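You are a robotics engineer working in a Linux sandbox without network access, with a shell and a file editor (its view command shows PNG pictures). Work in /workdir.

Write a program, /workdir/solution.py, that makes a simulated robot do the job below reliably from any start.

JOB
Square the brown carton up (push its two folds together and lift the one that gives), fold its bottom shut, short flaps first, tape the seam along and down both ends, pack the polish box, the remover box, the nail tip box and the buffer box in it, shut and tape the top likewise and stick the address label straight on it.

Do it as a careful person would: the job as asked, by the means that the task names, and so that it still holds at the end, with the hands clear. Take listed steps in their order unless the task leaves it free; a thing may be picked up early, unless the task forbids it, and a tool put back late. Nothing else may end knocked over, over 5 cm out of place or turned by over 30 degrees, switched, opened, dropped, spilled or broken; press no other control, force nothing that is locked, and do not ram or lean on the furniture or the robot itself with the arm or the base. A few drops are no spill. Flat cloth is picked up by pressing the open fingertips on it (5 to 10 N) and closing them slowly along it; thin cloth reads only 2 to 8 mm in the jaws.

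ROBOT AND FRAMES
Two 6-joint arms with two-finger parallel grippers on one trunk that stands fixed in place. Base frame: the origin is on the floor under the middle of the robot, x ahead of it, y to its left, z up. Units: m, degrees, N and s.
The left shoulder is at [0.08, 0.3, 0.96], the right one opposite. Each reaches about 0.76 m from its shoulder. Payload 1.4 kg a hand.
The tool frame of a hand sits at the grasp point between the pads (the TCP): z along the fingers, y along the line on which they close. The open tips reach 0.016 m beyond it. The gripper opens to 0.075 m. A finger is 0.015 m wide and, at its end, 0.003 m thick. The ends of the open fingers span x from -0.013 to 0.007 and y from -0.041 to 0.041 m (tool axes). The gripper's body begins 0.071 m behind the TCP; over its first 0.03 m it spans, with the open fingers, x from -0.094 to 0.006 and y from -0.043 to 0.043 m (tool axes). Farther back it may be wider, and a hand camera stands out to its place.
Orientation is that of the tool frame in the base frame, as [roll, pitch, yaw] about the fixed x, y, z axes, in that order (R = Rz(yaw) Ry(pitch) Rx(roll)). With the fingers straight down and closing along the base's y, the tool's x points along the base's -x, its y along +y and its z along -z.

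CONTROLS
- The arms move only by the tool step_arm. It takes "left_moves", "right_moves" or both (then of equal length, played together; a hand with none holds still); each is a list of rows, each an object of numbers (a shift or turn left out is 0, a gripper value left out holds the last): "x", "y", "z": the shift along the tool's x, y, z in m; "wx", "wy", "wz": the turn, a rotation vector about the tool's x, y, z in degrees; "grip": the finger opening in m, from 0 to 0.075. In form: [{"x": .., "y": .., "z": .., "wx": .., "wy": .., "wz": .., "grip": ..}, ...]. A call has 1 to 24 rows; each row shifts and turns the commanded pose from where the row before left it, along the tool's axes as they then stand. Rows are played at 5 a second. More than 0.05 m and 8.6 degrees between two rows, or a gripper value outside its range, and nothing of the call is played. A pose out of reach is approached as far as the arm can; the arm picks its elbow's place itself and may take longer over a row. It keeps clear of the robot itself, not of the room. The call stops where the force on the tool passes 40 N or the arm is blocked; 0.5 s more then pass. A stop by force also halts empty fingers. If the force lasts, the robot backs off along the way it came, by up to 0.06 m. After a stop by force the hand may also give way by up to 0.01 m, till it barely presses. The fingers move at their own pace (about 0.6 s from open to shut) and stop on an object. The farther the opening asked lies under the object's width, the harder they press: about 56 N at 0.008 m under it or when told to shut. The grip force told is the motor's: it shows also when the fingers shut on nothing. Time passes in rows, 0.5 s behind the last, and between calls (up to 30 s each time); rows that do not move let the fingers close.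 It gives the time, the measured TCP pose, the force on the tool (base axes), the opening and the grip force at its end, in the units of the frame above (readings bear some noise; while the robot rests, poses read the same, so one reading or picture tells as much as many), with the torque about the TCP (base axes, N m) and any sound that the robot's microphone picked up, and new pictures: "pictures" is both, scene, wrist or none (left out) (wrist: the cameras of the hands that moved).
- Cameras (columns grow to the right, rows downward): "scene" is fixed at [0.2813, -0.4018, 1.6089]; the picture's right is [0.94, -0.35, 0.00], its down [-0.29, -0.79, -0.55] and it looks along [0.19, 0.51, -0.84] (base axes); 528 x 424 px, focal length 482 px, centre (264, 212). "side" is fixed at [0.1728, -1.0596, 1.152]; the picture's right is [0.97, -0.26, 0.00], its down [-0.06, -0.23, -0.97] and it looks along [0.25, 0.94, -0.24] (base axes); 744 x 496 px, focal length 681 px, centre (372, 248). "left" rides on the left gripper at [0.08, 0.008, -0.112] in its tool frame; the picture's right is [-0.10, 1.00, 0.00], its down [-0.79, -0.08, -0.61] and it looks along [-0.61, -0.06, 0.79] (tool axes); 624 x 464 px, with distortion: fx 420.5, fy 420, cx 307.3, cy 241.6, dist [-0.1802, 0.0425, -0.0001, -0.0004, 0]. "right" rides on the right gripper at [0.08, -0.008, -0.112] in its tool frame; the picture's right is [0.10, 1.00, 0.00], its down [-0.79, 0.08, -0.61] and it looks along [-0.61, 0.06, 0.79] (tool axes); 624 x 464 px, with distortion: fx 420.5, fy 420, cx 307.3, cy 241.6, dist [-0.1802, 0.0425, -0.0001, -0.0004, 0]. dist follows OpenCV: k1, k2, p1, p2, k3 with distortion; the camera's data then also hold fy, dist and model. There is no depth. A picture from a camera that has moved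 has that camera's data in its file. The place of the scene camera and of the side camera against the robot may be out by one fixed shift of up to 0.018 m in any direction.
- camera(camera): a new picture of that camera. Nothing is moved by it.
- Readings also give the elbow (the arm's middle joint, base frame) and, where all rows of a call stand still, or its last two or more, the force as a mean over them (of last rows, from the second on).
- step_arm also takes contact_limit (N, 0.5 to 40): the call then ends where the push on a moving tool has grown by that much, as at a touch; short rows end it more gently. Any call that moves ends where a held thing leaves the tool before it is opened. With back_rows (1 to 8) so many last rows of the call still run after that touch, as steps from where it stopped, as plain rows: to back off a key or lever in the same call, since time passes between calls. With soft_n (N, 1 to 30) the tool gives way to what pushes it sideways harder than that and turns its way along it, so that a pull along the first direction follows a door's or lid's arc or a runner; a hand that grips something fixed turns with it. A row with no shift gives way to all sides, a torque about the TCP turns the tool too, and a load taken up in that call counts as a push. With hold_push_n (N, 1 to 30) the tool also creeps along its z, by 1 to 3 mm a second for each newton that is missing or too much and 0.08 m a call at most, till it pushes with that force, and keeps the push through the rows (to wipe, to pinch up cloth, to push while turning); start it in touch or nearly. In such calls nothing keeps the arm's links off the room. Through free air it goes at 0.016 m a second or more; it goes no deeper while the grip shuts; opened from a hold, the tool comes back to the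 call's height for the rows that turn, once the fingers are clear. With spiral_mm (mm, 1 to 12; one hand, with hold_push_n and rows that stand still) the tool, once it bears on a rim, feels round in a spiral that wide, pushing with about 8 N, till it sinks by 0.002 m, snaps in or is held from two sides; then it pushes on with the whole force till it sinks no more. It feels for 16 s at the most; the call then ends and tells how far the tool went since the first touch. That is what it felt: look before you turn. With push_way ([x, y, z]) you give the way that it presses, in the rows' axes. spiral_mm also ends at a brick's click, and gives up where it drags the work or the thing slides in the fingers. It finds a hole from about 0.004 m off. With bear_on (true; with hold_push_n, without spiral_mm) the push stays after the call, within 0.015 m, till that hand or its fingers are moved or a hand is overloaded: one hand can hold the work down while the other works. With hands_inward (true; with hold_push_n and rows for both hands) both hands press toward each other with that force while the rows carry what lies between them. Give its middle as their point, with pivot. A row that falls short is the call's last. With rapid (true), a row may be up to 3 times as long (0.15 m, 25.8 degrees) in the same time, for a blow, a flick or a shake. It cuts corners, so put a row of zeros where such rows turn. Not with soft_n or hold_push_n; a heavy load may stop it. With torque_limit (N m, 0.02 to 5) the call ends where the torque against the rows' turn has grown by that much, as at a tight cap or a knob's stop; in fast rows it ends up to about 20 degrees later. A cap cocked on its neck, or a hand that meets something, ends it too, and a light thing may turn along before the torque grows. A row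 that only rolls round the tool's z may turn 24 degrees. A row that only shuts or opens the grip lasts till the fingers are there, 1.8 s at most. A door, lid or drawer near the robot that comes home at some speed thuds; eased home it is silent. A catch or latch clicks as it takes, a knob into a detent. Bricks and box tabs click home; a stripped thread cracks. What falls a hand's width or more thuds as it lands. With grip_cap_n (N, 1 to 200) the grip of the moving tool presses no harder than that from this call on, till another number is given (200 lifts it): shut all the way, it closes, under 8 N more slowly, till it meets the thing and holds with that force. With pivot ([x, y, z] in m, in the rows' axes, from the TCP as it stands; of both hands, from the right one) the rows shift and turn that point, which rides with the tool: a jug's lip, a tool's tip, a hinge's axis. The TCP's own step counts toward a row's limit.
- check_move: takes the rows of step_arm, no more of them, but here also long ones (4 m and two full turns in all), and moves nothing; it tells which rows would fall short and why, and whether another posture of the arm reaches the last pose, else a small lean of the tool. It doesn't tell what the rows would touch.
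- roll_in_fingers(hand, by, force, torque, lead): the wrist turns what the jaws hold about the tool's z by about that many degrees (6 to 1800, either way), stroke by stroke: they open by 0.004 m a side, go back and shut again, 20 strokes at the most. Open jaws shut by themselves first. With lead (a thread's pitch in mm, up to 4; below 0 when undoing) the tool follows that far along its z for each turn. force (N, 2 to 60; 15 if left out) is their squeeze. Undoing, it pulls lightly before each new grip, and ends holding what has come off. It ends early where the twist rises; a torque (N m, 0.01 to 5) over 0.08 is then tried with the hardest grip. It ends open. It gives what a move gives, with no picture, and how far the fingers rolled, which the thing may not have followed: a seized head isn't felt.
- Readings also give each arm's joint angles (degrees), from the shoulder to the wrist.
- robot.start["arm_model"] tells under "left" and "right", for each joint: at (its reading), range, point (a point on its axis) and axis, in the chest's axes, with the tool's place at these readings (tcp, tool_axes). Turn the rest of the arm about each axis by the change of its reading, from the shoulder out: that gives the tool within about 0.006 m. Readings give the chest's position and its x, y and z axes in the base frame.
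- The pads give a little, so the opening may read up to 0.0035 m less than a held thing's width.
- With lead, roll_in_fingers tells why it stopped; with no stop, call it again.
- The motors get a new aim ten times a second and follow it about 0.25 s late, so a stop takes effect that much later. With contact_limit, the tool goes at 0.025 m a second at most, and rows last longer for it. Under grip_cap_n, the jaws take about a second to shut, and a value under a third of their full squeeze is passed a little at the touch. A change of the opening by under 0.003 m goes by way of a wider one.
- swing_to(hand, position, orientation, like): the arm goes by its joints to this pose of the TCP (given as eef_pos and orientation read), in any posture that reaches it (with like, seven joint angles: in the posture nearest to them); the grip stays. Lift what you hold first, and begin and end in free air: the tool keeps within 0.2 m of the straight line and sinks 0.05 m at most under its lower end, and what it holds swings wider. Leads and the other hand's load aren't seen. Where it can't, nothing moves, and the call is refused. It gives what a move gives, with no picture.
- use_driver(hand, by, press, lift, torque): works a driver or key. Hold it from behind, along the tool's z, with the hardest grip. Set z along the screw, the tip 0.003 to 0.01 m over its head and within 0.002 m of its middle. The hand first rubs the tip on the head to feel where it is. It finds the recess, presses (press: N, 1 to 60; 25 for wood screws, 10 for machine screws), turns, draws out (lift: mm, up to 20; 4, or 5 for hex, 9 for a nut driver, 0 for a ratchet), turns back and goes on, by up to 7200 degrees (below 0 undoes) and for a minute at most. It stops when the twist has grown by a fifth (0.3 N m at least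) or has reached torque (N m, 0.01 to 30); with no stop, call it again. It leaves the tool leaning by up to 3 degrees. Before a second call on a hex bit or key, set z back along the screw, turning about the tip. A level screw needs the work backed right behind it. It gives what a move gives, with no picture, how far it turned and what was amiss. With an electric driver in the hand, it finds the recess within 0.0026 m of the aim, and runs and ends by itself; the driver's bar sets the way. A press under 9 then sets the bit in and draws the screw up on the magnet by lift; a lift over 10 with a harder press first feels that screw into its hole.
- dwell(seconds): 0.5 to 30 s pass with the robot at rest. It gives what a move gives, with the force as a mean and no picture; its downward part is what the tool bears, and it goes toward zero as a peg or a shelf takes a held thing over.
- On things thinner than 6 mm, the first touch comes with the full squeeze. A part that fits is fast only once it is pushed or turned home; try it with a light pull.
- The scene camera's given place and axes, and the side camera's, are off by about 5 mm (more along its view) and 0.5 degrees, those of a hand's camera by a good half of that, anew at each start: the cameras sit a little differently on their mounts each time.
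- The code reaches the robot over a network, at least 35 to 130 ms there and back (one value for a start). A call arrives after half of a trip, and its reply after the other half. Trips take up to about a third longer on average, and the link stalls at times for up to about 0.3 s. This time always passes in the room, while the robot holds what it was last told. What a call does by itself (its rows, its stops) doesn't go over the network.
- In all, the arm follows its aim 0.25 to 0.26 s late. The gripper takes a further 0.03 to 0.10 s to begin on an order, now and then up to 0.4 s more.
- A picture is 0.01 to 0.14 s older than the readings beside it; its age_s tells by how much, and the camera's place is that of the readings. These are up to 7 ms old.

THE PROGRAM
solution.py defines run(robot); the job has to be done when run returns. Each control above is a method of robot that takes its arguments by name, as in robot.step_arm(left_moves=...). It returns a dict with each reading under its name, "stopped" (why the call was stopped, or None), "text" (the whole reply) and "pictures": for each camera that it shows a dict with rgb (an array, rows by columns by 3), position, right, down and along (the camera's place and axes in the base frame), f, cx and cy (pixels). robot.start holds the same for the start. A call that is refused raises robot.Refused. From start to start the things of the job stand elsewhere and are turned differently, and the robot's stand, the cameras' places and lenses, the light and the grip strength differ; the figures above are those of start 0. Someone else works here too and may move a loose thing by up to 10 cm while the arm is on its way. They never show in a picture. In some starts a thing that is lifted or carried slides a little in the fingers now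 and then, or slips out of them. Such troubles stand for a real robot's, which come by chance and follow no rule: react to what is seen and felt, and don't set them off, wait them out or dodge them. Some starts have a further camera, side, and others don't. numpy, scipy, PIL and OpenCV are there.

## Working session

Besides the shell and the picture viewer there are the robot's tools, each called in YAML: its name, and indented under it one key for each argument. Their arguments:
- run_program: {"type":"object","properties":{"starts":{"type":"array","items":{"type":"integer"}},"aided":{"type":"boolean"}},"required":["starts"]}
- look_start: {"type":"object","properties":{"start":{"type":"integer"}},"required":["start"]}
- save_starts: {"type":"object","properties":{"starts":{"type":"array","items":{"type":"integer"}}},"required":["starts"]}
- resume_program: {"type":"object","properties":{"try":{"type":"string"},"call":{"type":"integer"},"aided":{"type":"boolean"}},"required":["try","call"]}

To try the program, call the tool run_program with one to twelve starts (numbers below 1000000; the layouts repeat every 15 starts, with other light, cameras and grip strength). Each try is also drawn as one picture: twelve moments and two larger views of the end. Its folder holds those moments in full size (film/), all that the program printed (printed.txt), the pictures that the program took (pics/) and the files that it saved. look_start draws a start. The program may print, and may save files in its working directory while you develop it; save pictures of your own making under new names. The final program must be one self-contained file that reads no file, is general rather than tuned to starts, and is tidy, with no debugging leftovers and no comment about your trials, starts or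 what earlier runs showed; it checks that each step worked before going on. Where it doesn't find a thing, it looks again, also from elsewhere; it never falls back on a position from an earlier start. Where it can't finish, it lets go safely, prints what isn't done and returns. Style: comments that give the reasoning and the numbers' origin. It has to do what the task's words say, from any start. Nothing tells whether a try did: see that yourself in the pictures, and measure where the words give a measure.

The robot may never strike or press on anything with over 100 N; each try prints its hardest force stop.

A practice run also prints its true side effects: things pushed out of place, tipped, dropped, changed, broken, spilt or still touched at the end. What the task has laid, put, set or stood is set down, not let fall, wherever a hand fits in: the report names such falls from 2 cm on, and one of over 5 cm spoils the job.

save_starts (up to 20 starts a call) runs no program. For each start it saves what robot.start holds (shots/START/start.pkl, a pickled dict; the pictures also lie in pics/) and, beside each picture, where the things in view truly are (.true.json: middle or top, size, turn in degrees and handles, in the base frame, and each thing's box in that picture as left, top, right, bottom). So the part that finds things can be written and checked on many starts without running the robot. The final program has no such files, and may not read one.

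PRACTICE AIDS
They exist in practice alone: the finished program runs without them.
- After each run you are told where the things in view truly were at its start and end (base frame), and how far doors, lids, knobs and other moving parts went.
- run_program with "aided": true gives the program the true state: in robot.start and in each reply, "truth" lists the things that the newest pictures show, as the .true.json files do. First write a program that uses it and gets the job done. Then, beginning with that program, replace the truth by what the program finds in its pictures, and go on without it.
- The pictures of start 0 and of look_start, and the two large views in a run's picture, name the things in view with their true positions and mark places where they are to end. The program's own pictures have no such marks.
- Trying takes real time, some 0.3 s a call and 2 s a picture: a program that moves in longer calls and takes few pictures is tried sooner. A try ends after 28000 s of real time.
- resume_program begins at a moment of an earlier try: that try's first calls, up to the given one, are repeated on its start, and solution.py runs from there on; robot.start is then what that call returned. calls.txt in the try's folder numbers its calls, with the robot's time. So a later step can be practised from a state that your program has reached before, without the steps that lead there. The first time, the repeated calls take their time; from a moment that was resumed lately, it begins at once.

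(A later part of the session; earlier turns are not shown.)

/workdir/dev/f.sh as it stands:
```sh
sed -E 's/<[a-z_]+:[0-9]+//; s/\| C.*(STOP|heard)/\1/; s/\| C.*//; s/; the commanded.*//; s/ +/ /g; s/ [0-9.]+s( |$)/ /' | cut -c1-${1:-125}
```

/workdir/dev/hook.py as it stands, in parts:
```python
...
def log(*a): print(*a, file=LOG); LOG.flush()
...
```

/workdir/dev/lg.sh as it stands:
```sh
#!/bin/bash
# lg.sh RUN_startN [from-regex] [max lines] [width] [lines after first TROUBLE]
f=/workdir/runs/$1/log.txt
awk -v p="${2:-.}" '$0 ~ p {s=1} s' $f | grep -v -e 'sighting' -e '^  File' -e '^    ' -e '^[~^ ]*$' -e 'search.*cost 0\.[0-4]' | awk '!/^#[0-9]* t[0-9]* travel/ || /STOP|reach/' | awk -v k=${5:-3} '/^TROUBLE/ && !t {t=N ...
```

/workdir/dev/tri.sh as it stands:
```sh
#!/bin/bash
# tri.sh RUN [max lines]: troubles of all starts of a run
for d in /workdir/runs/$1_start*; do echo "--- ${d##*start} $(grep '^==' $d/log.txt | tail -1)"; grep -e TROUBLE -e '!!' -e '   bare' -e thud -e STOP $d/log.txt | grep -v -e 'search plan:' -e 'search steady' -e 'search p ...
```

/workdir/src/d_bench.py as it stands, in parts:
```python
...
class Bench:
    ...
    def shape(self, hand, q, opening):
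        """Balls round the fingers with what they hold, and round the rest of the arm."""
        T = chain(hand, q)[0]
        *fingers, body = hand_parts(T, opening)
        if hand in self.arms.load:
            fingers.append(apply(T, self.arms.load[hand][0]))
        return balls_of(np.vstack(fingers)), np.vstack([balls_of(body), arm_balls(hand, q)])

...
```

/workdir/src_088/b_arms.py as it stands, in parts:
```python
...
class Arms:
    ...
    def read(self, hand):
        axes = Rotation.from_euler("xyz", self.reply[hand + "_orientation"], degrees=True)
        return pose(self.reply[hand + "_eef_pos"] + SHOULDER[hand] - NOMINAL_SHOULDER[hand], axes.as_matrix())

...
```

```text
truly, at the start (base frame, m): brown carton middle [0.441, -0.099, 0.742], turned -99.0 degrees; polish box middle [0.509, 0.089, 0.763], turned 28.0 degrees; brown carton inside top [0.399, -0.092, 0.818], turned -99.0 degrees; remover box middle [0.469, 0.162, 0.765], turned 28.0 degrees; nail tip box middle [0.617, 0.147, 0.757], turned 28.0 degrees; buffer box middle [0.578, 0.22, 0.759], turned 28.0 degrees; address label middle [0.483, 0.294, 0.821], turned 28.0 degrees; label feeder middle [0.465, 0.328, 0.783], turned 28.0 degrees; brown carton left bottom flap middle [0.364, -0.057, 0.748], turned to 0.0 degrees (shut 90.0, open 0.0); brown carton front bottom flap middle [0.355, -0.086, 0.742], turned to 0.0 degrees (shut 90.0, open 0.0); green work board middle [0.498, 0.225, 0.743], turned 28.0 degrees; brown carton back bottom flap middle [0.333, -0.234, 0.751], turned to 0.0 degrees (shut 90.0, open 0.0); brown carton left wall middle [0.445, -0.069, 0.748], turned to 2.0 degrees (shut 90.0, open 0.0); brown carton right bottom flap middle [0.333, -0.265, 0.744], turned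 to -0.0 degrees (shut 90.0, open 0.0); brown carton back wall middle [0.419, -0.247, 0.751], turned to 178.0 degrees (shut 90.0, open 0.0); brown carton right wall middle [0.414, -0.277, 0.744], turned to 2.0 degrees (shut 90.0, open 0.0)
truly, at the end (base frame, m): brown carton middle [0.575, -0.196, 0.79], turned -137.0 degrees; brown carton inside top [0.523, -0.14, 0.748], turned -137.0 degrees; address label middle [0.485, -0.125, 0.84], turned -48.0 degrees; label feeder middle [0.465, 0.328, 0.783], turned 28.0 degrees; brown carton right top flap middle [0.469, -0.188, 0.834], turned to 89.7 degrees (shut 90.0, open 0.0); brown carton right wall middle [0.442, -0.215, 0.79], turned to 87.7 degrees (shut 90.0, open 0.0); red tape gun middle [0.494, -0.443, 0.775], turned 3.0 degrees; brown carton front top flap middle [0.549, -0.169, 0.838], turned to 90.0 degrees (shut 90.0, open 0.0); brown carton back top flap middle [0.492, -0.116, 0.838], turned to 90.1 degrees (shut 90.0, open 0.0); brown work board middle [0.503, -0.449, 0.743], turned -87.0 degrees; green work board middle [0.498, 0.225, 0.743], turned 28.0 degrees; brown carton back wall middle [0.466, -0.088, 0.79], turned to 92.3 degrees (shut 90.0, open 0.0)
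truly, parts that move: brown carton left bottom flap turns from 90 (shut) to 0 (open) degrees: 0 at the start, -3.1 to 97 on the way, 89.7 at the end; brown carton front bottom flap turns from 90 (shut) to 0 (open) degrees: 0 at the start, -1.5 to 90.3 on the way, 90 at the end; brown carton back bottom flap turns from 90 (shut) to 0 (open) degrees: 0 at the start, -1 to 90.3 on the way, 90 at the end; brown carton left wall turns from 90 (shut) to 0 (open) degrees: 2 at the start, 2 to 135 on the way, 87.7 at the end; brown carton right bottom flap turns from 90 (shut) to 0 (open) degrees: -0 at the start, -8 to 95.9 on the way, 89.7 at the end; brown carton back wall turns from 90 (shut) to 0 (open) degrees: 178 at the start, 45 to 178 on the way, 92.3 at the end; brown carton right wall turns from 90 (shut) to 0 (open) degrees: 2 at the start, 2 to 135 on the way, 87.7 at the end; brown carton right top flap turns from 90 (shut) to 0 (open) degrees: -0 at the start, -6.7 to 94.2 on the way, 89.7 at the end
C[ 0.521 -0.142  0.79 ] y-47 p-90 r-0 w88 rB90 bT90 fT90 rT90

start 76: the program ran to its end; ended at 1269 s after 608 calls; force stops 0; side effects: none; picture: runs/090_start76/film.png
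truly, at the start (base frame, m): brown carton middle [0.499, -0.104, 0.742], turned -88.0 degrees; polish box middle [0.562, 0.319, 0.763], turned 178.0 degrees; brown carton inside top [0.457, -0.105, 0.818], turned -88.0 degrees; remover box middle [0.559, 0.236, 0.765], turned 178.0 degrees; nail tip box middle [0.439, 0.323, 0.757], turned 178.0 degrees; buffer box middle [0.436, 0.24, 0.759], turned 178.0 degrees; address label middle [0.481, 0.129, 0.821], turned 178.0 degrees; brown carton left bottom flap middle [0.416, -0.077, 0.748], turned to 0.0 degrees (shut 90.0, open 0.0); brown carton front bottom flap middle [0.413, -0.107, 0.742], turned to 0.0 degrees (shut 90.0, open 0.0); label feeder middle [0.48, 0.091, 0.783], turned 178.0 degrees; brown carton back bottom flap middle [0.418, -0.257, 0.751], turned to 0.0 degrees (shut 90.0, open 0.0); brown carton left wall middle [0.498, -0.074, 0.748], turned to 2.0 degrees (shut 90.0, open 0.0); brown carton right bottom flap middle [0.423, -0.287, 0.744], turned to -0.0 degrees (shut 90.0, open 0.0); green work board middle [0.503, 0.196, 0.743], turned 178.0 degrees; brown carton back wall middle [0.505, -0.254, 0.751], turned to 178.0 degrees (shut 90.0, open 0.0); brown carton right wall middle [0.506, -0.284, 0.744], turned to 2.0 degrees (shut 90.0, open 0.0)
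truly, at the end (base frame, m): brown carton middle [0.533, -0.215, 0.79], turned -97.0 degrees; address label middle [0.428, -0.167, 0.84], turned 174.0 degrees; brown carton right top flap middle [0.447, -0.276, 0.834], turned to 89.8 degrees (shut 90.0, open 0.0); brown carton back top flap middle [0.417, -0.206, 0.838], turned to 90.1 degrees (shut 90.0, open 0.0); brown carton right wall middle [0.443, -0.314, 0.79], turned to 88.1 degrees (shut 90.0, open 0.0); brown carton front top flap middle [0.495, -0.21, 0.838], turned to 90.1 degrees (shut 90.0, open 0.0); brown carton back wall middle [0.379, -0.202, 0.79], turned to 91.9 degrees (shut 90.0, open 0.0); brown carton left top flap middle [0.465, -0.14, 0.834], turned to 89.8 degrees (shut 90.0, open 0.0); brown carton back bottom flap middle [0.417, -0.206, 0.742], turned to 90.0 degrees (shut 90.0, open 0.0); red tape gun middle [0.548, -0.453, 0.775], turned 7.0 degrees; brown carton left wall middle [0.469, -0.102, 0.79], turned to 88.1 degrees (shut 90.0, open 0.0); green work board middle [0.503, 0.196, 0.743], turned 178.0 degrees; brown work board middle [0.555, -0.457, 0.743], turned -84.0 degrees; label feeder middle [0.48, 0.091, 0.783], turned 178.0 degrees
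truly, parts that move: brown carton left bottom flap turns from 90 (shut) to 0 (open) degrees: 0 at the start, -3.4 to 98.2 on the way, 89.7 at the end; brown carton front bottom flap turns from 90 (shut) to 0 (open) degrees: 0 at the start, -1.7 to 90.3 on the way, 90 at the end; brown carton back bottom flap turns from 90 (shut) to 0 (open) degrees: 0 at the start, -1.5 to 90.3 on the way, 90 at the end; brown carton left wall turns from 90 (shut) to 0 (open) degrees: 2 at the start, 2 to 135 on the way, 88.1 at the end; brown carton right bottom flap turns from 90 (shut) to 0 (open) degrees: -0 at the start, -7.3 to 98.5 on the way, 89.7 at the end; brown carton back wall turns from 90 (shut) to 0 (open) degrees: 178 at the start, 45 to 178 on the way, 91.9 at the end; brown carton right wall turns from 90 (shut) to 0 (open) degrees: 2 at the start, 2 to 135 on the way, 88.1 at the end; brown carton right top flap turns from 90 (shut) to 0 (open) degrees: -0 at the start, -0.3 to 93.4 on the way, 89.8 at the end
C[ 0.456 -0.208  0.79 ] y-7 p-90 r-0 w88 bB90 bT90 fT90 lT90 rT90

start 82: the program ran to its end; ended at 1351 s after 688 calls; force stops 1, the hardest at 40 N; side effects: none; picture: runs/090_start82/film.png
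truly, at the start (base frame, m): brown carton middle [0.502, -0.121, 0.742], turned -67.0 degrees; polish box middle [0.523, 0.099, 0.763], turned 9.0 degrees; brown carton inside top [0.464, -0.137, 0.818], turned -67.0 degrees; remover box middle [0.51, 0.181, 0.765], turned 9.0 degrees; nail tip box middle [0.645, 0.119, 0.757], turned 9.0 degrees; buffer box middle [0.632, 0.201, 0.759], turned 9.0 degrees; address label middle [0.567, 0.302, 0.821], turned 9.0 degrees; brown carton left bottom flap middle [0.415, -0.125, 0.748], turned to 0.0 degrees (shut 90.0, open 0.0); brown carton front bottom flap middle [0.423, -0.154, 0.742], turned to 0.0 degrees (shut 90.0, open 0.0); brown carton left wall middle [0.491, -0.093, 0.748], turned to 2.0 degrees (shut 90.0, open 0.0); brown carton back bottom flap middle [0.481, -0.292, 0.751], turned to 0.0 degrees (shut 90.0, open 0.0); green work board middle [0.558, 0.232, 0.743], turned 9.0 degrees; label feeder middle [0.561, 0.339, 0.783], turned 9.0 degrees; brown carton right bottom flap middle [0.496, -0.319, 0.744], turned to -0.0 degrees (shut 90.0, open 0.0); brown carton back wall middle [0.561, -0.259, 0.751], turned to 178.0 degrees (shut 90.0, open 0.0); brown carton left top flap middle [0.567, -0.061, 0.748], turned to 0.0 degrees (shut 90.0, open 0.0)
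truly, at the end (base frame, m): brown carton middle [0.524, -0.059, 0.79], turned -48.0 degrees; address label middle [0.425, -0.114, 0.84], turned -139.0 degrees; brown carton back top flap middle [0.442, -0.141, 0.838], turned to 90.1 degrees (shut 90.0, open 0.0); brown carton right top flap middle [0.514, -0.165, 0.834], turned to 89.8 degrees (shut 90.0, open 0.0); brown carton back wall middle [0.414, -0.167, 0.79], turned to 92.1 degrees (shut 90.0, open 0.0); label feeder middle [0.561, 0.339, 0.783], turned 9.0 degrees; brown carton right wall middle [0.541, -0.192, 0.79], turned to 87.9 degrees (shut 90.0, open 0.0); red tape gun middle [0.524, -0.477, 0.775], turned -6.0 degrees; brown carton front top flap middle [0.496, -0.085, 0.838], turned to 90.1 degrees (shut 90.0, open 0.0); brown carton left top flap middle [0.423, -0.062, 0.834], turned to 89.8 degrees (shut 90.0, open 0.0); brown work board middle [0.541, -0.498, 0.743], turned -97.0 degrees; brown carton back bottom flap middle [0.442, -0.141, 0.742], turned to 90.0 degrees (shut 90.0, open 0.0); green work board middle [0.558, 0.232, 0.743], turned 9.0 degrees
truly, parts that move: brown carton left bottom flap turns from 90 (shut) to 0 (open) degrees: 0 at the start, -3.1 to 96.3 on the way, 89.7 at the end; brown carton front bottom flap turns from 90 (shut) to 0 (open) degrees: 0 at the start, -1.4 to 90.3 on the way, 90 at the end; brown carton left wall turns from 90 (shut) to 0 (open) degrees: 2 at the start, 2 to 135 on the way, 87.9 at the end; brown carton back bottom flap turns from 90 (shut) to 0 (open) degrees: 0 at the start, -0.4 to 90.3 on the way, 90 at the end; brown carton right bottom flap turns from 90 (shut) to 0 (open) degrees: -0 at the start, -4 to 94.5 on the way, 89.7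 at the end; brown carton back wall turns from 90 (shut) to 0 (open) degrees: 178 at the start, 45 to 178 on the way, 92.1 at the end; brown carton left top flap turns from 90 (shut) to 0 (open) degrees: 0 at the start, -0.2 to 93.6 on the way, 89.8 at the end; brown carton right wall turns from 90 (shut) to 0 (open) degrees: 2 at the start, 2 to 135 on the way, 87.9 at the end
C[ 0.469 -0.113  0.79 ] y42 p-90 r-0 w88 bB90 bT90 fT90 lT90 rT90
```

```bash
cd /workdir && cp -r src src_090; dev/tri.sh 090 8 2>&1 | grep -v "search" | cut -c1-170 | head -60; grep -h "fit.* pick:" runs/090_start*/log.txt | awk '{print $4}' | sort | uniq -c | tr '\n' ' '
```

```text
--- 76 == clear_hands (call 607)
#375 t804 follow:870 L[.426 -.029 .801] e[-1 -1 -1] F[1 0 -1] w31 STOP 14 (left hand): the held thing left the tool
TROUBLE follow:870 14 (left hand): the held thing left the tool
--- 82 == clear_hands (call 687)
#66 t110 open_folds:1488 L[.449 -.031 .745] e[-45 88 -73] F[1 0 0] w0 R[.579 -.374 .749] e[60 -85 -22] F[-2 1 0] w0 STOP 13 (left 
TROUBLE open_folds:1488 13 (left hand): the arm was blocked
#84 t141 open_folds:1488 L[.46 -.025 .744] e[-44 103 -82] F[0 0 0] w0 R[.574 -.376 .747] e[60 -88 -33] F[-4 0 1] w0 STOP 12 (left 
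TROUBLE open_folds:1488 12 (left hand): the arm was blocked
#98 t162 follow:869 L[.466 -.02 .843] e[30 18 -35] F[2 -1 -1] w0 R[.625 -.395 .867] e[76 -14 -52] F[4 -1 0] w0 STOP 4 (right hand)
TROUBLE follow:869 4 (right hand): the force on the tool passed its limit at 40 N (the readings are from
#199 t399 take_gun:1795 R[.608 -.517 .982] e[-3 -1 -16] F[0 0 -1] w22 G(-3 -0 18 a-61) STOP 10 (right hand): the arm was blocked
#200 t401 take_gun:1796 R[.608 -.517 .982] e[0 0 0] F[-1 1 0] w22 G(-2 -0 18 a-61) STOP 4 (right hand): the arm was blocked
--- 90 == clear_hands (call 573)
--- 91 == clear_hands (call 592)
--- 92 == pack (call 242)
#297 t605 pick:2111 L[.629 .308 .817] e[0 2 -3] F[-3 0 0] w12 STOP 3 (left hand): the held thing left the tool
TROUBLE pick:2111 3 (left hand): the held thing left the tool
#324 t644 follow:870 L[.584 .208 .878] e[157 207 64] F[-4 2 -1] w13 STOP 8 (left hand): the held thing left the tool
TROUBLE follow:870 8 (left hand): the held thing left the tool
TROUBLE pick:2106 the remover box is not between the fingers
TROUBLE pick:2106 the remover box is not between the fingers
TROUBLE pick:2106 the remover box is not between the fingers
TROUBLE pick:2106 the remover box is not between the fingers
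--- 93 == clear_hands (call 583)
--- 94 == clear_hands (call 634)
TROUBLE pick:2106 the polish box is not between the fingers
--- 95 == clear_hands (call 636)
#292 t585 pick:2111 L[.452 .242 .821] e[1 1 1] F[2 0 0] w14 STOP 3 (left hand): the held thing left the tool
TROUBLE pick:2111 3 (left hand): the held thing left the tool
#365 t730 follow:870 R[.402 -.162 .981] e[23 90 41] F[-2 0 -1] w20 heard: thud
TROUBLE follow:870 10 (right hand): the held thing left the tool
--- 96 == clear_hands (call 576)
--- 97 == clear_hands (call 767)
TROUBLE open_folds:1489 a finger slid over its fold
#79 t144 open_folds:1488 L[.458 -.04 .744] e[-51 100 -85] F[-1 0 1] w0 R[.592 -.385 .749] e[70 -91 -24] F[0 1 1] w0 STOP 12 (left 
TROUBLE open_folds:1488 12 (left hand): the arm was blocked
#99 t181 open_folds:1488 L[.481 -.034 .747] e[-38 105 -84] F[-1 3 0] w0 R[.574 -.388 .744] e[58 -101 -35] F[-3 -1 1] w0 STOP 12 (l
TROUBLE open_folds:1488 12 (left hand): the arm was blocked
#101 t185 follow:869 L[.45 -.065 .861] e[5 -8 5] F[0 0 0] w0 R[.531 -.386 .873] e[-5 2 1] F[3 -2 0] w0 heard: thud
#109 t201 travel:864 R[.604 -.411 .845] e[20 0 -12] F[5 -1 1] w0 STOP 4 (right hand): the force on the tool passed its limit at 40
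TROUBLE travel:864 4 (right hand): the force on the tool passed its limit at 40 N (the readings are from
--- 98 == tape_seam (call 126)
 bare 0.121 [0.756 0.754 0.752] [0.389 0.384 0.4 ]
 bare 0.128 [0.758 0.744 0.761] [0.393 0.399 0.398]
 bare 0.134 [0.759 0.741 0.767] [0.398 0.405 0.397]
 bare 0.140 [0.755 0.741 0.771] [0.403 0.401 0.395]
 bare 0.145 [0.76 0.747 0.77 ] [0.403 0.402 0.394]
#286 t556 let_gun_down:1820 R[.294 -.43 .762] e[27 21 -2] F[0 0 2] w23 G(-13 -0 -5 a87) STOP 20 (right hand): the force on the too
TROUBLE let_gun_down:1820 20 (right hand): the force on the tool passed its limit at 40 N (the readings are fro
--- 99 == clear_hands (call 689)
#271 t535 follow:870 L[.503 .082 .815] e[76 123 5] F[-2 2 0] w31 STOP 2 (left hand): the held thing left the tool
TROUBLE follow:870 2 (left hand): the held thing left the tool
#317 t606 pick:2111 R[.413 -.034 .808] e[1 0 -1] F[2 1 0] w29 STOP 3 (right hand): the held thing left the tool
TROUBLE pick:2111 3 (right hand): the held thing left the tool
      2 m0.34       2 m0.36       1 m0.38       1 m0.66       1 m0.71       2 m0.86       2 m0.87       1 m0.88       2 m0.90       1 m0.92       5 m0.94       4 m0.96       1 m0.97       5 m0.98       3 m0.99      64 m1.00 
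```

```bash
cd /workdir && n=$(grep -n -m1 "^TROUBLE" runs/090_start92/log.txt | cut -d: -f1); dev/lg.sh 090_start92 '== pack' 400 150 400 | grep -v "fit_carton\|search look" | sed -E 's/\| C.*//' | sed -n '28,90p'
```

```text
#271 follow:870 L[.356 .36 1.106] w67 
#272 follow:870 R[.406 .015 .831] e[-4 -1 2] w75 
 fit90 seek:1103 pink m1.00 .427 .008 -25.1 true ([.428, .006, .757], 155.0)
 fit91 seek:1103 pink m1.00 .427 .008 -25.1 true ([.428, .006, .757], 155.0)
 fit92 seek:1103 pink m0.33 .423 .008 -25.4 true ([.428, .006, .757], 155.0)
 fit93 seek:1103 pink m0.35 .423 .008 -26.4 true ([.428, .006, .757], 155.0)
#274 follow:870 R[.406 .015 .83 ] e[-4 -1 2] w75 
#275 pick:2100 R[.407 .019 .762] w75 
 fit94 pick:2102 pink m1.00 .426 .010 -24.7 true ([.428, .006, .757], 155.0)
#277 pick:2103 R[.406 .019 .76 ] w50 
#278 pick:2111 R[.406 .019 .809] w50 
#279 follow:870 R[.447 -.158 .951] w50 
#281 follow:870 R[.447 -.158 .951] w50 
#282 set_down:2118 R[.429 -.156 .772] e[-4 2 5] F[0 1 5] w50 
#283 set_down:2123 R[.427 -.155 .775] e[-7 3 7] w65 
#284 set_down:2124 R[.449 -.157 .951] w65 
#285 follow:869 L[.422 .188 1.062] w67 R[.416 -.27 .978] w65 
#286 follow:870 L[.366 -.019 .98 ] w75 R[.373 -.355 .988] w75 
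#290 follow:870 R[.367 -.349 1.108] w75 
 search plan:2092 183 95 -15.8 cost 72.72 !!
#291 follow:870 L[.614 .309 .834] w75 
 fit97 seek:1103 teal m1.00 .628 .306 2.0 true ([.63, .306, .765], -178.0)
 fit98 seek:1103 teal m1.00 .628 .306 2.0 true ([.63, .306, .765], -178.0)
 fit99 seek:1103 teal m1.00 .628 .306 2.0 true ([.63, .306, .765], -178.0)
 fit100 seek:1103 teal m1.00 .628 .306 2.0 true ([.63, .306, .765], -178.0)
#293 follow:870 L[.614 .309 .834] w75 
#294 pick:2100 L[.627 .308 .768] w75 
 fit101 pick:2102 teal m1.00 .630 .305 2.2 true ([.63, .306, .765], -178.0)
#296 pick:2103 L[.627 .307 .767] w37 
#297 pick:2111 L[.629 .308 .817] w12 STOP stopped in row 3 (left hand): the held thing left the tool; the commanded pose is now the 
TROUBLE pick:2111 stopped in row 3 (left hand): the held thing left the tool; the commanded pose is now the measured o
#298 back_off:909 L[.629 .307 .818] w34 R[.367 -.349 1.108] w75 
#299 back_off:913 L[.605 .308 .897] w34 R[.338 -.343 1.184] w75 
#300 follow:870 R[.37 -.23 .952] w75 
 fit103 seek:1103 teal m0.35 .613 .321 -7.0 true ([.622, .306, .765], -180.0)
 fit104 seek:1103 teal m0.35 .613 .321 -7.0 true ([.622, .306, .765], -180.0)
#305 follow:869 L[.548 .324 .945] w34 
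#306 follow:870 L[.481 .337 .988] w75 
 fit105 seek:1103 teal m1.00 .619 .308 .2 true ([.622, .306, .765], -180.0)
 fit106 seek:1103 teal m1.00 .619 .308 .1 true ([.622, .306, .765], -180.0)
 fit107 seek:1103 teal m1.00 .619 .308 .2 true ([.622, .306, .765], -180.0)
 fit108 seek:1103 teal m1.00 .619 .308 .1 true ([.622, .306, .765], -180.0)
 fit109 seek:1103 purple m1.00 .504 .394 2.7 true ([.504, .384, .757], -178.0)
 fit110 seek:1103 purple m1.00 .504 .394 1.9 true ([.504, .384, .757], -178.0)
 fit111 seek:1103 purple m1.00 .500 .382 1.4 true ([.504, .384, .757], -178.0)
 fit112 seek:1103 purple m0.99 .501 .382 1.6 true ([.504, .384, .757], -178.0)
 fit113 seek:1103 yellow m1.00 .506 .308 1.3 true ([.507, .301, .759], -178.0)
 fit114 seek:1103 yellow m1.00 .507 .308 1.7 true ([.507, .301, .759], -178.0)
 fit115 seek:1103 yellow m1.00 .503 .298 -1.5 true ([.507, .301, .759], -178.0)
 fit116 seek:1103 yellow m1.00 .503 .299 -1.1 true ([.507, .301, .759], -178.0)
#312 follow:870 L[.37 -.03 .973] w75 R[.367 -.361 .988] w75 
#316 follow:870 R[.367 -.351 1.107] w75 
 search plan:2092 180 94.1 20 cost 72.22 !!
#317 follow:870 L[.606 .306 .837] w75 
 fit118 seek:1103 teal m1.00 .619 .306 -.1 true ([.622, .306, .765], -180.0)
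 fit119 seek:1103 teal m1.00 .619 .306 -.1 true ([.622, .306, .765], -180.0)
 fit120 seek:1103 teal m1.00 .619 .306 -.1 true ([.622, .306, .765], -180.0)
 fit121 seek:1103 teal m1.00 .619 .306 -.1 true ([.622, .306, .765], -180.0)
#319 follow:870 L[.606 .306 .837] w75 
#320 pick:2100 L[.618 .306 .771] w75 
 fit122 pick:2102 teal m1.00 .621 .306 .0 true ([.622, .306, .765], -180.0)
#322 pick:2103 L[.618 .306 .77 ] w37 
#323 pick:2111 L[.619 .305 .818] F[-4 -1 -1] w37 
```

```bash
cd /workdir && dev/lg.sh 090_start92 '#324 ' 400 150 400 | grep -v "fit_carton\|search look\|purple" | sed -E 's/\| C.*//' | awk '{k=$3 $4 $5; if(k!=p) print; p=k}' | sed -n '1,30p'; python3 - <<'EOF'
import cv2,re,numpy as np
L=open('/workdir/runs/090_start92/log.txt').read()
n=[int(x) for x in re.findall(r'fit(\d+) pick:\S+ teal',L)]
print(n)
ims=[cv2.imread('/workdir/runs/090_start92/fit%03d.jpg'%k) for k in (n[2]-1,n[2])]
cv2.imwrite('/workdir/v/a.png',np.hstack(ims))
EOF
```

```text
#324 follow:870 L[.584 .208 .878] e[157 207 64] F[-4 2 -1] w13 
TROUBLE follow:870 stopped in row 8 (left hand): the held thing left the tool; the commanded pose is now the measured o
#325 back_off:909 L[.585 .208 .878] w35 R[.367 -.351 1.107] w75 
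#326 back_off:913 L[.561 .211 .956] F[-4 1 -1] w35 R[.338 -.346 1.185] w75 
#327 follow:870 R[.37 -.231 .953] w75 
 fit124 seek:1103 teal m0.51 .593 .348 40.3 true ([.588, .307, .779], -178.0)
 fit125 seek:1103 teal m0.59 .591 .349 43.4 true ([.588, .307, .779], -178.0)
 fit126 seek:1103 teal m0.51 .593 .348 40.3 true ([.588, .307, .779], -178.0)
 fit127 seek:1103 teal m0.59 .591 .349 43.4 true ([.588, .307, .779], -178.0)
#332 follow:869 L[.539 .262 .964] w35 
#333 follow:870 L[.474 .344 .982] w75 
 fit128 seek:1103 teal m0.87 .597 .305 3.8 true ([.588, .307, .779], -178.0)
 fit136 seek:1103 yellow m1.00 .502 .308 .7 true ([.504, .301, .759], -179.0)
 fit138 seek:1103 yellow m0.96 .499 .298 -3.4 true ([.504, .301, .759], -179.0)
 fit139 seek:1103 yellow m0.97 .499 .297 -5.2 true ([.504, .301, .759], -179.0)
#339 follow:870 L[.371 -.03 .969] w75 R[.368 -.361 .988] w75 
#343 follow:870 R[.368 -.351 1.106] w75 
 search plan:2092 184 90.3 -16.6 cost 64.21 !!
#344 follow:870 L[.586 .307 .838] w75 
 fit141 seek:1103 teal m0.82 .586 .306 1.7 true ([.588, .307, .779], -178.0)
 fit142 seek:1103 teal m0.83 .587 .306 1.7 true ([.588, .307, .779], -178.0)
 fit143 seek:1103 teal m0.82 .586 .306 1.7 true ([.588, .307, .779], -178.0)
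 fit144 seek:1103 teal m0.83 .587 .306 1.7 true ([.588, .307, .779], -178.0)
#346 follow:870 L[.472 .309 .981] w75 
 fit145 seek:1103 teal m0.87 .597 .309 3.6 true ([.588, .307, .779], -178.0)
 fit146 seek:1103 teal m0.86 .597 .309 3.6 true ([.588, .307, .779], -178.0)
 fit147 seek:1103 teal m0.87 .597 .309 3.6 true ([.588, .307, .779], -178.0)
 fit148 seek:1103 teal m0.86 .597 .309 3.6 true ([.588, .307, .779], -178.0)
#348 follow:870 L[.587 .306 .837] w75 
#349 pick:2100 L[.597 .311 .768] w70 
[101, 122, 149, 176, 203, 230, 257]
```

View /workdir/v/a.png

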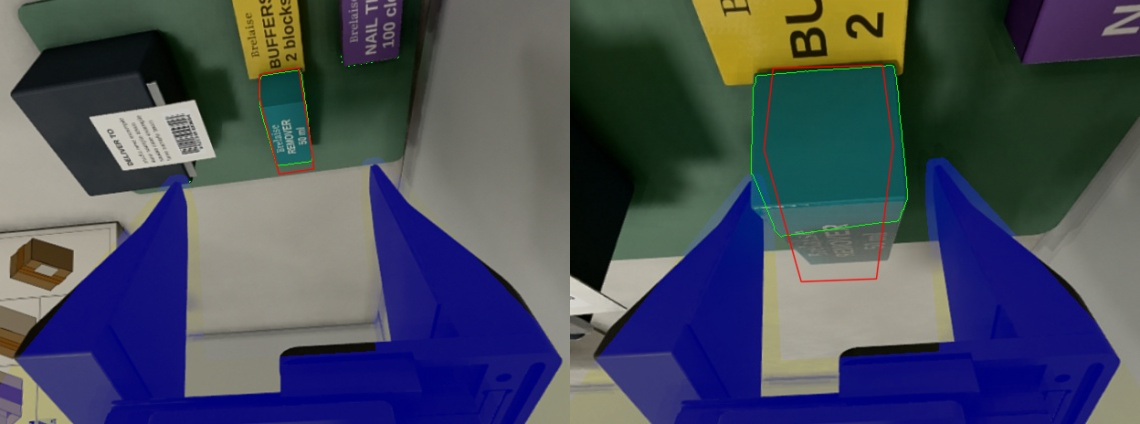

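```bash
cd /workdir && grep -v "roller off\|search" runs/090_start98/log.txt | awk '/== tape_seam/{f=1} f' | sed -E 's/\| C.*( STOP|$)/\1/; s/<[a-z_]+:[0-9]+//; s/ t[0-9]+ / /' | grep -v " roll:" | cut -c1-150 | grep -E "gun|bare|TROUBLE|measure" | head -70; grep -n "^HANG\|^NOSE\|^GUN_" src/c_vision.py; grep -n -A4 "^def gun_hold" src/*.py
```

```text
#135 take_gun:1791 R[.274 -.462 .766] e[-1 -2 0] F[0 0 1] w70 
#136 take_gun:1792 R[.273 -.461 .766] e[-2 -1 0] F[-1 1 0] w22 G(-12 -1 -9 a89) 
#137 take_gun:1795 R[.399 -.442 .954] e[-6 1 -6] F[0 0 -2] w22 G(1 -0 12 a-28) 
#138 take_gun:1795 R[.459 -.434 .987] e[-3 0 -8] F[0 -1 -1] w22 G(-6 -0 18 a-63) 
#139 take_gun:1796 R[.459 -.435 .988] e[-3 -1 -8] F[-1 -1 -1] w22 G(-6 -1 18 a-63) 
   fit67 take_gun:1798 red m0.90 -46.3 -0.001 -0.004 0.1s true ([0.446, -0.436, 0.974], 7.0)
#141 take_gun:1801 R[.458 -.434 1.03 ] e[-4 2 -16] F[0 0 -6] w22 G(-7 -2 19 a-63) 
   fit68 measure_hold:1910 tape m0.77 -0.013 -0.5 0.1s true (None, None)
   fit69 measure_hold:1910 tape m0.91 -0.000 0.2 0.0s true (None, None)
#204 put_gun_back:1852 R[.455 -.423 1. ] e[-4 4 -19] F[0 0 -4] w22 G(-7 -1 18 a-64) 
#205 let_gun_down:1814 R[.455 -.422 .984] e[-2 3 -2] F[-4 0 2] w22 G(-6 -1 16 a-64) 
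#206 let_gun_down:1815 R[.455 -.421 .984] e[-2 3 -2] F[0 0 0] w22 G(-6 -1 17 a-64) 
#207 let_gun_down:1816 R[.378 -.436 .938] e[4 1 4] F[-3 0 3] w22 G(-3 -0 7 a-16) 
#208 let_gun_down:1820 R[.27 -.452 .763] e[6 0 0] F[2 -1 14] w22 G(-21 0 -3 a95) 
#209 let_gun_down:1821 R[.27 -.452 .763] e[5 0 0] F[1 -1 15] w22 G(-21 0 -4 a95) 
#210 seek_gun:1835 R[.268 -.45 .76 ] e[-2 2 -3] F[1 1 1] w50 
#211 seek_gun:1836 R[.237 -.446 .848] e[-1 3 -2] F[0 0 -1] w70 
   bare 0.121 [0.756 0.754 0.752] [0.389 0.384 0.4  ]
   bare 0.128 [0.758 0.744 0.761] [0.393 0.399 0.398]
   bare 0.134 [0.759 0.741 0.767] [0.398 0.405 0.397]
   bare 0.140 [0.755 0.741 0.771] [0.403 0.401 0.395]
   bare 0.145 [0.76  0.747 0.77 ] [0.403 0.402 0.394]
#228 take_gun:1791 R[.281 -.455 .765] e[2 -2 -1] F[-1 0 2] w70 
#229 take_gun:1792 R[.281 -.454 .765] e[2 -1 -1] F[-1 1 -1] w23 G(-12 -1 -10 a88) 
#230 take_gun:1795 R[.407 -.438 .953] e[-3 -1 -8] F[1 0 -3] w22 G(1 -1 14 a-27) 
#231 take_gun:1795 R[.466 -.432 .986] e[-1 -4 -9] F[0 1 -2] w22 G(-6 -1 20 a-63) 
#232 take_gun:1796 R[.466 -.432 .986] e[-1 -3 -9] F[0 -1 -3] w22 G(-6 -1 19 a-63) 
   fit81 take_gun:1798 red m0.92 -47.6 -0.001 -0.004 0.1s true ([0.452, -0.433, 0.972], 7.0)
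#234 take_gun:1801 R[.468 -.437 1.028] e[-1 -3 -18] F[0 0 -6] w22 G(-7 -2 20 a-62) 
   fit82 measure_hold:1910 tape m0.78 -0.011 0.2 0.1s true (None, None)
   fit83 measure_hold:1910 tape m0.92 -0.001 0.1 0.0s true (None, None)
#282 put_gun_back:1852 R[.463 -.411 .985] e[3 18 -35] F[-1 0 -4] w22 G(-6 -0 20 a-63) 
#283 let_gun_down:1814 R[.464 -.407 .981] e[8 18 -6] F[-4 1 4] w22 G(-4 -1 19 a-64) 
#284 let_gun_down:1815 R[.465 -.407 .981] e[8 18 -6] F[-2 0 1] w22 G(-5 -1 19 a-65) 
#285 let_gun_down:1816 R[.387 -.42 .919] e[12 17 -15] F[-3 -2 2] w22 G(1 -0 10 a-11) 
#286 let_gun_down:1820 R[.294 -.43 .762] e[27 21 -2] F[0 0 2] w23 G(-13 -0 -5 a87) STOP stopped in row 20 (right hand): the force on the tool passed i
TROUBLE let_gun_down:1820 stopped in row 20 (right hand): the force on the tool passed its limit at 40 N (the readings are fro
on.py", line 1820, in let_gun_down
256:HANG = 63  # the slope at which it is taken up; in a light grip its own weight turns it that far and more
257:GUN_HALF = 0.029  # half its thickness
258:NOSE = ROLLER + (ROLLER_RADIUS, 0, -GUN_HALF)  # what stays on the board when the handle is lifted
259:GUN_POINTS = np.vstack([HANDLE, ROLL, drum(*ROLLER[:2], ROLLER_RADIUS, -GUN_HALF, GUN_HALF)[::3],
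262:GUN_WEIGHT, GUN_MIDDLE = 4.7, vec(0.11, 0.015, 0.0)
263:GUN_BOARD = cuboid(-0.06, 0.28, -0.068, 0.092, -GUN_HALF - 0.05, -GUN_HALF)
src/e_square.py:97:def gun_hold(angle):
src/e_square.py-98-    """The hand's pose in the gun's frame, with the fingers at an angle to its handle."""
src/e_square.py-99-    return pose(GRASP, hand_axes(0, angle))
src/e_square.py-100-
src/e_square.py-101-
```

```bash
cd /workdir && python3 - <<'EOF'
import cv2,glob,numpy as np
im=cv2.imread('runs/090_start98/film.png'); h=im.shape[0]
im=im[int(h*.56):]; cv2.imwrite('v/a.png',cv2.resize(im,None,fx=1200/im.shape[1],fy=1200/im.shape[1],interpolation=cv2.INTER_AREA))
EOF
```

```text
(no output)
```

View /workdir/v/a.png

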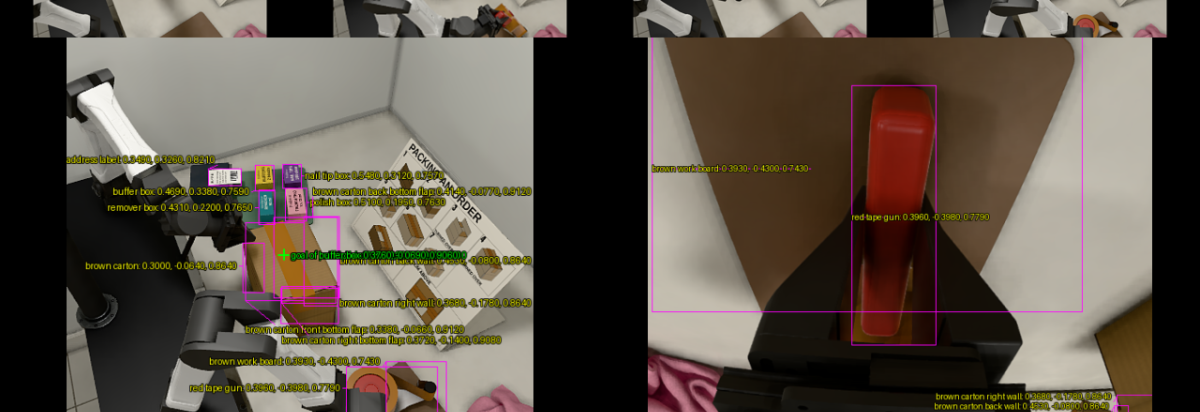

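```bash
cd /workdir && grep -v "roller off\|search" runs/090_start98/log.txt | awk '/^#234 /{f=1} f' | sed -E 's/\| C\[[^]]*\]( [a-zA-Z]+-?[0-9]+)*//; s/<[a-z_]+:[0-9]+//; s/ t[0-9]+ / /' | cut -c1-130 | grep "^#" | sed -n '2,46p' | awk '{printf "%s %s %s %s %s %s %s %s %s %s %s %s\n",$1,$2,$3,$4,$5,$6,$7,$8,$9,$10,$11,$13}'; for s in 82 97; do grep -B4 -A1 -m1 "passed its limit" runs/090_start$s/log.txt | grep -v search| cut -c1-230; done
```

```text
#235 follow:870 R[.398 -.256 1.159] e[-1 -5 -13] F[1 -1 -4] 
#239 follow:870 R[.397 -.258 1.15 ] e[-2 -7 -14] F[1 -1 w22
#241 lay_tape:1997 R[.397 -.299 1.156] e[1 -8 -10] F[-1 1 -6] 
#242 lay_tape:2001 L[.382 .013 .942] e[1 1 -2] F[-1 0 -1] 
#243 follow:869 L[.357 -.004 .97 ] e[-1 0 0] F[2 -2 w52
#244 follow:870 L[.327 -.026 .948] e[1 3 2] F[0 0 0] 
#246 steady:1978 L[.318 -.032 .916] e[20 -13 30] F[-1 0 15] 
#247 lay_tape:2005 R[.398 -.149 1.175] e[-4 -9 -22] F[0 0 -2] 
#248 lay_tape:2009 L[.321 -.032 .926] e[1 2 -1] F[0 0 -2] R[.405
#249 lay_tape:2009 L[.321 -.032 .933] e[2 1 0] F[0 0 -1] R[.405
#250 steady:1978 L[.359 -.031 .915] e[20 -13 33] F[-1 0 14] 
#251 roll:1934 R[.406 .076 1.115] e[-2 -9 -15] F[0 -2 -6] 
#252 roll:1934 R[.407 .067 1.116] e[4 15 -5] F[2 5 -6] 
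#253 roll:1934 R[.406 .062 1.117] e[12 40 4] F[3 8 -5] right
#254 roll:1934 R[.406 .062 1.117] e[17 44 -4] F[4 8 -3] right
#255 roll:1934 R[.406 .061 1.119] e[17 47 -15] F[4 7 -4] right
#256 roll:1934 R[.406 .062 1.119] e[17 51 -30] F[4 6 -6] right
#257 roll:1934 R[.397 .032 1.161] e[8 27 4] F[4 6 -4] heard:
#258 roll:1945 R[.404 .061 1.147] e[-3 -10 -14] F[0 0 -3] heard:
#259 roll:1934 R[.402 .075 1.122] e[2 -10 -9] F[2 -2 -4] 
#260 roll:1934 R[.401 .074 1.119] e[13 22 1] F[4 1 -3] right
#261 roll:1934 R[.401 .074 1.119] e[20 52 11] F[5 1 -3] right
#262 roll:1934 R[.401 .074 1.119] e[20 56 4] F[4 2 -3] right
#263 roll:1934 R[.401 .074 1.119] e[20 60 -8] F[4 1 -3] right
#264 roll:1934 R[.401 .074 1.119] e[20 64 -25] F[4 2 -3] right
#265 roll:1945 R[.401 .074 1.119] e[-6 0 -32] F[4 1 -3] right
#266 roll:1934 R[.405 .082 1.113] e[-10 -3 -17] F[-1 -2 -6] 
#267 roll:1934 R[.41 .057 1.108] e[-8 5 -14] F[0 2 -4] 
#268 roll:1945 R[.4 .081 1.11 ] e[-7 -7 -14] F[2 0 w22
#269 roll:1934 R[.4 .081 1.111] e[9 -4 -19] F[3 -1 -4] right
#270 roll:1934 R[.4 .081 1.11 ] e[20 29 -13] F[3 -2 w22
#271 roll:1934 R[.4 .081 1.11 ] e[28 59 -9] F[4 0 w22
#272 roll:1934 R[.4 .081 1.11 ] e[28 63 -21] F[3 2 w22
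#273 roll:1934 R[.399 .081 1.11 ] e[27 67 -31] F[3 1 w22
#274 roll:1945 R[.399 .081 1.11 ] e[-8 2 -32] F[6 2 w22
#275 roll:1934 R[.424 .086 1.127] e[-1 1 -4] F[0 2 -4] 
#276 roll:1934 R[.416 .057 1.11 ] e[0 6 -4] F[0 1 w22
#277 roll:1945 R[.408 .092 1.121] e[0 3 -4] F[-1 -1 -6] 
#278 lay_tape:2012 L[.319 -.034 .933] e[0 0 0] F[0 -2 0] 
#279 lay_tape:2013 R[.392 -.291 1.154] e[0 2 -22] F[0 1 -4] 
#280 tape_seam:2023 L[.319 -.032 .964] e[0 1 1] F[1 2 0] 
#281 follow:870 R[.461 -.414 1.03 ] e[2 14 -35] F[-1 0 w22
#282 put_gun_back:1852 R[.463 -.411 .985] e[3 18 -35] F[-1 0 -4] G(-6
#283 let_gun_down:1814 R[.464 -.407 .981] e[8 18 -6] F[-4 1 4] G(-4
#284 let_gun_down:1815 R[.465 -.407 .981] e[8 18 -6] F[-2 0 1] G(-5
#92 t157 follow:870<travel:859 L[.479 -.022 .839] e[5 -6 5] F[0 0 0] w0 R[.602 -.391 .853] e[31 -3 1] F[-5 1 -1] w0 | C[.528 -.197 .746] y13 p2 r0 w2 bB0 lB0 rB-0 rT0 
#93 t158 travel:864<approach:1345 L[.474 -.015 .835] e[0 0 1] F[1 0 0] w0 
#94 t159 travel:864<approach:1345 R[.587 -.39 .845] e[21 -3 -2] F[-1 2 -4] w0 
   fit63 fit_carton:967<approach:1347 card m0.71 0.538 -0.200 17.3 0.2s true C[ 0.528 -0.197  0.746] y13 p1 r1 w2 bB0 lB0 rB-0 lT-0 rT0
#98 t162 follow:869<travel:859 L[.466 -.02 .843] e[30 18 -35] F[2 -1 -1] w0 R[.625 -.395 .867] e[76 -14 -52] F[4 -1 0] w0 | C[.528 -.197 .746] y13 p-1 r0 w2 fB-0 lB0 rB-0 lT-0 STOP stopped in row 4 (right hand): the force on the t
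TROUBLE follow:869<travel:859 stopped in row 4 (right hand): the force on the tool passed its limit at 40 N (the readings are from
#106 t196 follow:869<travel:859 L[.459 -.057 .888] e[4 -5 7] F[3 -2 0] w75 R[.532 -.397 .893] e[2 2 -1] F[-4 0 -1] w75 
#107 t199 follow:870<travel:859 L[.51 -.037 .841] e[5 -8 8] F[-3 1 0] w0 R[.609 -.412 .862] e[22 -1 2] F[-5 2 -1] w0 | C[.537 -.219 .746] y9 p2 r0 w2 bB-0 lB0 rB1 rT0 
#108 t200 travel:864<approach:1345 L[.508 -.03 .838] e[0 0 0] F[-1 2 -1] w0 
#109 t201 travel:864<approach:1345 R[.604 -.411 .845] e[20 0 -12] F[5 -1 1] w0 | C[.537 -.219 .746] y9 p0 r1 w2 lB0 rB1 lT0 rT0 STOP stopped in row 4 (right hand): the force on the tool passed its limit at 40 N (the reading 
TROUBLE travel:864<approach:1345 stopped in row 4 (right hand): the force on the tool passed its limit at 40 N (the readings are from
```

```bash
cd /workdir && grep -E "^#(253|256|260|265|270) " runs/090_start98/log.txt | sed -E 's/.*(right hand out)/\1/' | cut -c1-200; grep -c "out of reach" runs/09*_start*/log.txt runs/088_start*/log.txt | grep -v ":0"; grep -n "roller off" runs/090_start98/log.txt | tail -42 | head -12 | cut -c1-80; grep -n -B1 -A26 "^STRETCHES" src/e_square.py | cut -d- -f2-; grep -n -A22 "^def arm_balls\|^def apart\|^def posture" src/a_geometry.py | cut -d- -f2-; grep -n "^LOWEST\|^HIGHEST" -B3 src/a_geometry.py
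```

```text
right hand out of reach, approached as far as the arm can: row 3 (row 3: the arm would meet the other arm; short by .008 m and 3. heard: rip
right hand out of reach, approached as far as the arm can: row 1 (row 1: the arm would meet the other arm; short by .007 m and .
right hand out of reach, approached as far as the arm can: row 1 (row 1: the arm would meet the other arm; short by .007 m and 2.
right hand out of reach, approached as far as the arm can: row 1 (row 1: the arm would meet the other arm; short by .01 m and 1.0
right hand out of reach, approached as far as the arm can: row 1 (row 1: the arm would meet the other arm; short by .007 m and 1.
runs/090_start93/log.txt:3
runs/090_start98/log.txt:23
runs/088_start78/log.txt:2
224:   roller off [0 1 0] true [6 1 7] 
226:   roller off [0 1 0] true [7 1 7] 
228:   roller off [-18  26  22] true [-13  25  27] 
239:   roller off [-1 -2 -1] true [-7 -3 -1] 
241:   roller off [-2 -6 -3] true [-7 -7 -1] 
243:   roller off [-1 -5 -6] true [-4 -3 -1] 
245:   roller off [ 2 -3 -5] true [-3 -2 -1] 
247:   roller off [ 4  0 -5] true [ 0  1 -1] 
249:   roller off [ 2 -2 -5] true [-1 -1  0] 
251:   roller off [ 0 -3 -4] true [-3 -2 -1] 
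253:   roller off [ 0 -2 -4] true [-5  0  0] 
258:   roller off [-1 -2  0] true [-8 -3 -4] 
# Each stretch is rolled toward the carton's edge, where it does no harm if the roller slips over.
0.005, END - 0.002), (-0.003, 0.003 - END), (-END - 0.054, -END - 0.007))
# The gun's (preferred, least, most) tilt at their ends: beyond these it touches the carton or the left hand.
TILTS = (((8, -10, 14), (14, -10, 20)), ((30, 10, 55), (35, 10, 55)),
         ((45, 38, 60), (45, 38, 60)), ((56, 48, 70), (56, 48, 70)))
OFF_TAPE, ON_TAPE = -0.06, -0.018  # where, across the seam, the left hand holds the carton down
CLAMPS = (-45, -75, -25), (32, 15, 38), (32, 15, 38), (0.5, -1, 1)  # the ranges of how in clamping
PINS = (80, -10, 140), (50, 35, 100)  # the ranges of way in pinning
LONG_FLAP = {"left": FAR, "right": NEAR}  # which hand folds which


def lying(wall, angle):
    """The lying carton whose lowest wall has its middle at that pose."""
    return Carton(*apply(wall, (0, -WIDTH / 2 * cos(angle), 0))[:2], yaw_of(wall), angle, lying=True)


def on_folds(wall, angle, how, force=0.0, out=0.0, up=(0.0, 0.0)):
    """Shut fingers with one corner of their tips on the lying carton's folds, between its two layers.

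    how is their place along the folds, then both hands' outward leans, then their dips.
    """
    along, leans, dips = how[0], how[1:3], how[3:]
    places = (vec(along, LENGTH / 2 + CARD * sin(angle) + out, CARD),
              vec(along, -LENGTH / 2 - WIDTH * cos(angle) - out, CARD + WIDTH * sin(angle)))
    ways = (vec(0, -max(cos(angle), 0.4), 0), vec(0, max(cos(angle), 0.4), -sin(angle)))
    stance = {}
    for i, (hand, s) in enumerate(SIDE.items()):
        axes = leaning(s * leans[i], dips[i]) @ turn(UP, -8 * s)
130:def apart(A, B):
    """Least gap between two sets of balls."""
    a, b = A[:, :3], B[:, :3]
    squared = (a * a).sum(axis=1)[:, None] + (b * b).sum(axis=1) - 2 * a @ b.T
    return float((np.sqrt(np.abs(squared)) - A[:, 3:] - B[:, 3]).min())


def search(cost, *ranges):
    """The cheapest parameters within ranges of (preferred, low, high).

    Straying from the preferred values costs a little. It goes downhill from them, and where that
    ends dear, from the best of some random points and again and again from the best end.
    """
    wish, low, high = np.array(ranges, float).T
    span = np.maximum(high - low, 1e-9)
    if cost(*wish) < 0.01:
        return wish

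    def price(x):
        return cost(*np.clip(wish + x * span, low, high)) + 0.5 * x @ x

    samples = (np.random.default_rng(0).uniform(low, high, (25 * len(wish), len(wish))) - wish) / span
    simplex = 0.2 * np.eye(len(wish) + 1, len(wish), -1)
-
256:def posture(hand, T):
    """The joint angles within range that come nearest to a pose: to its place first, then to its axes."""
    for _ in range(4):
        q = np.clip(joints_for(hand, T), LOWEST, HIGHEST)
        if np.all((LOWEST < q) & (q < HIGHEST)):
            break
        T = pose(T[:3, 3], chain(hand, q)[0][:3, :3])
    return q


def give(hand, q, force, point, torque=0.0):
    """Degrees by which each soft joint lags its aim while a point of the tool exerts a force."""
    T, points, axes = chain(hand, q)
    return np.degrees((axes * (np.cross(apply(T, point) - points, force) + torque)).sum(axis=1) / STIFFNESS)


def hand_parts(T, opening):
    """The two fingers and the gripper's body, each as points whose hull it is."""
    fingers = [(FINGER_POINTS + Y * opening / 2) * (1, s, 1) for s in (1, -1)]
    return [apply(T, part) for part in fingers + [GRIPPER_BODY]]


278:def arm_balls(hand, q):
    """Balls round all that lies behind the gripper's body, up to the shoulder."""
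    T, p, axes = chain(hand, q)
    wrist_motor = p[4] - 0.06 * np.cross(axes[3], (p[4] - p[3]) / WRIST_LINK)
    kink = p[3] + turn(axes[2], FOREARM_KINK) @ (p[2] - p[3])
    links = [a + share * (b - a) for a, b in ((p[1], p[2]), (kink, p[3])) for share in (0.2, 0.4, 0.6, 0.8)]
    return np.vstack([np.column_stack([apply(T, HAND_BALLS[:, :3]), HAND_BALLS[:, 3]]),
                      balls_of([wrist_motor, p[3]], 0.041), balls_of(links, 0.036), balls_of([p[2]], 0.05)])
177-HEEL = vec(-0.008, 0.0, 0.016)  # their other corner
178-# The joints are kept just short of their stops, and the elbow 0.017 short of straight:
179-# any nearer, its friction reads as a large force, and it may snap over.
180:LOWEST, HIGHEST = vec(-146, -86, 43, -86.5, 3.5, -116), vec(171, 116, 171, 86.5, 176.5, 116)
```

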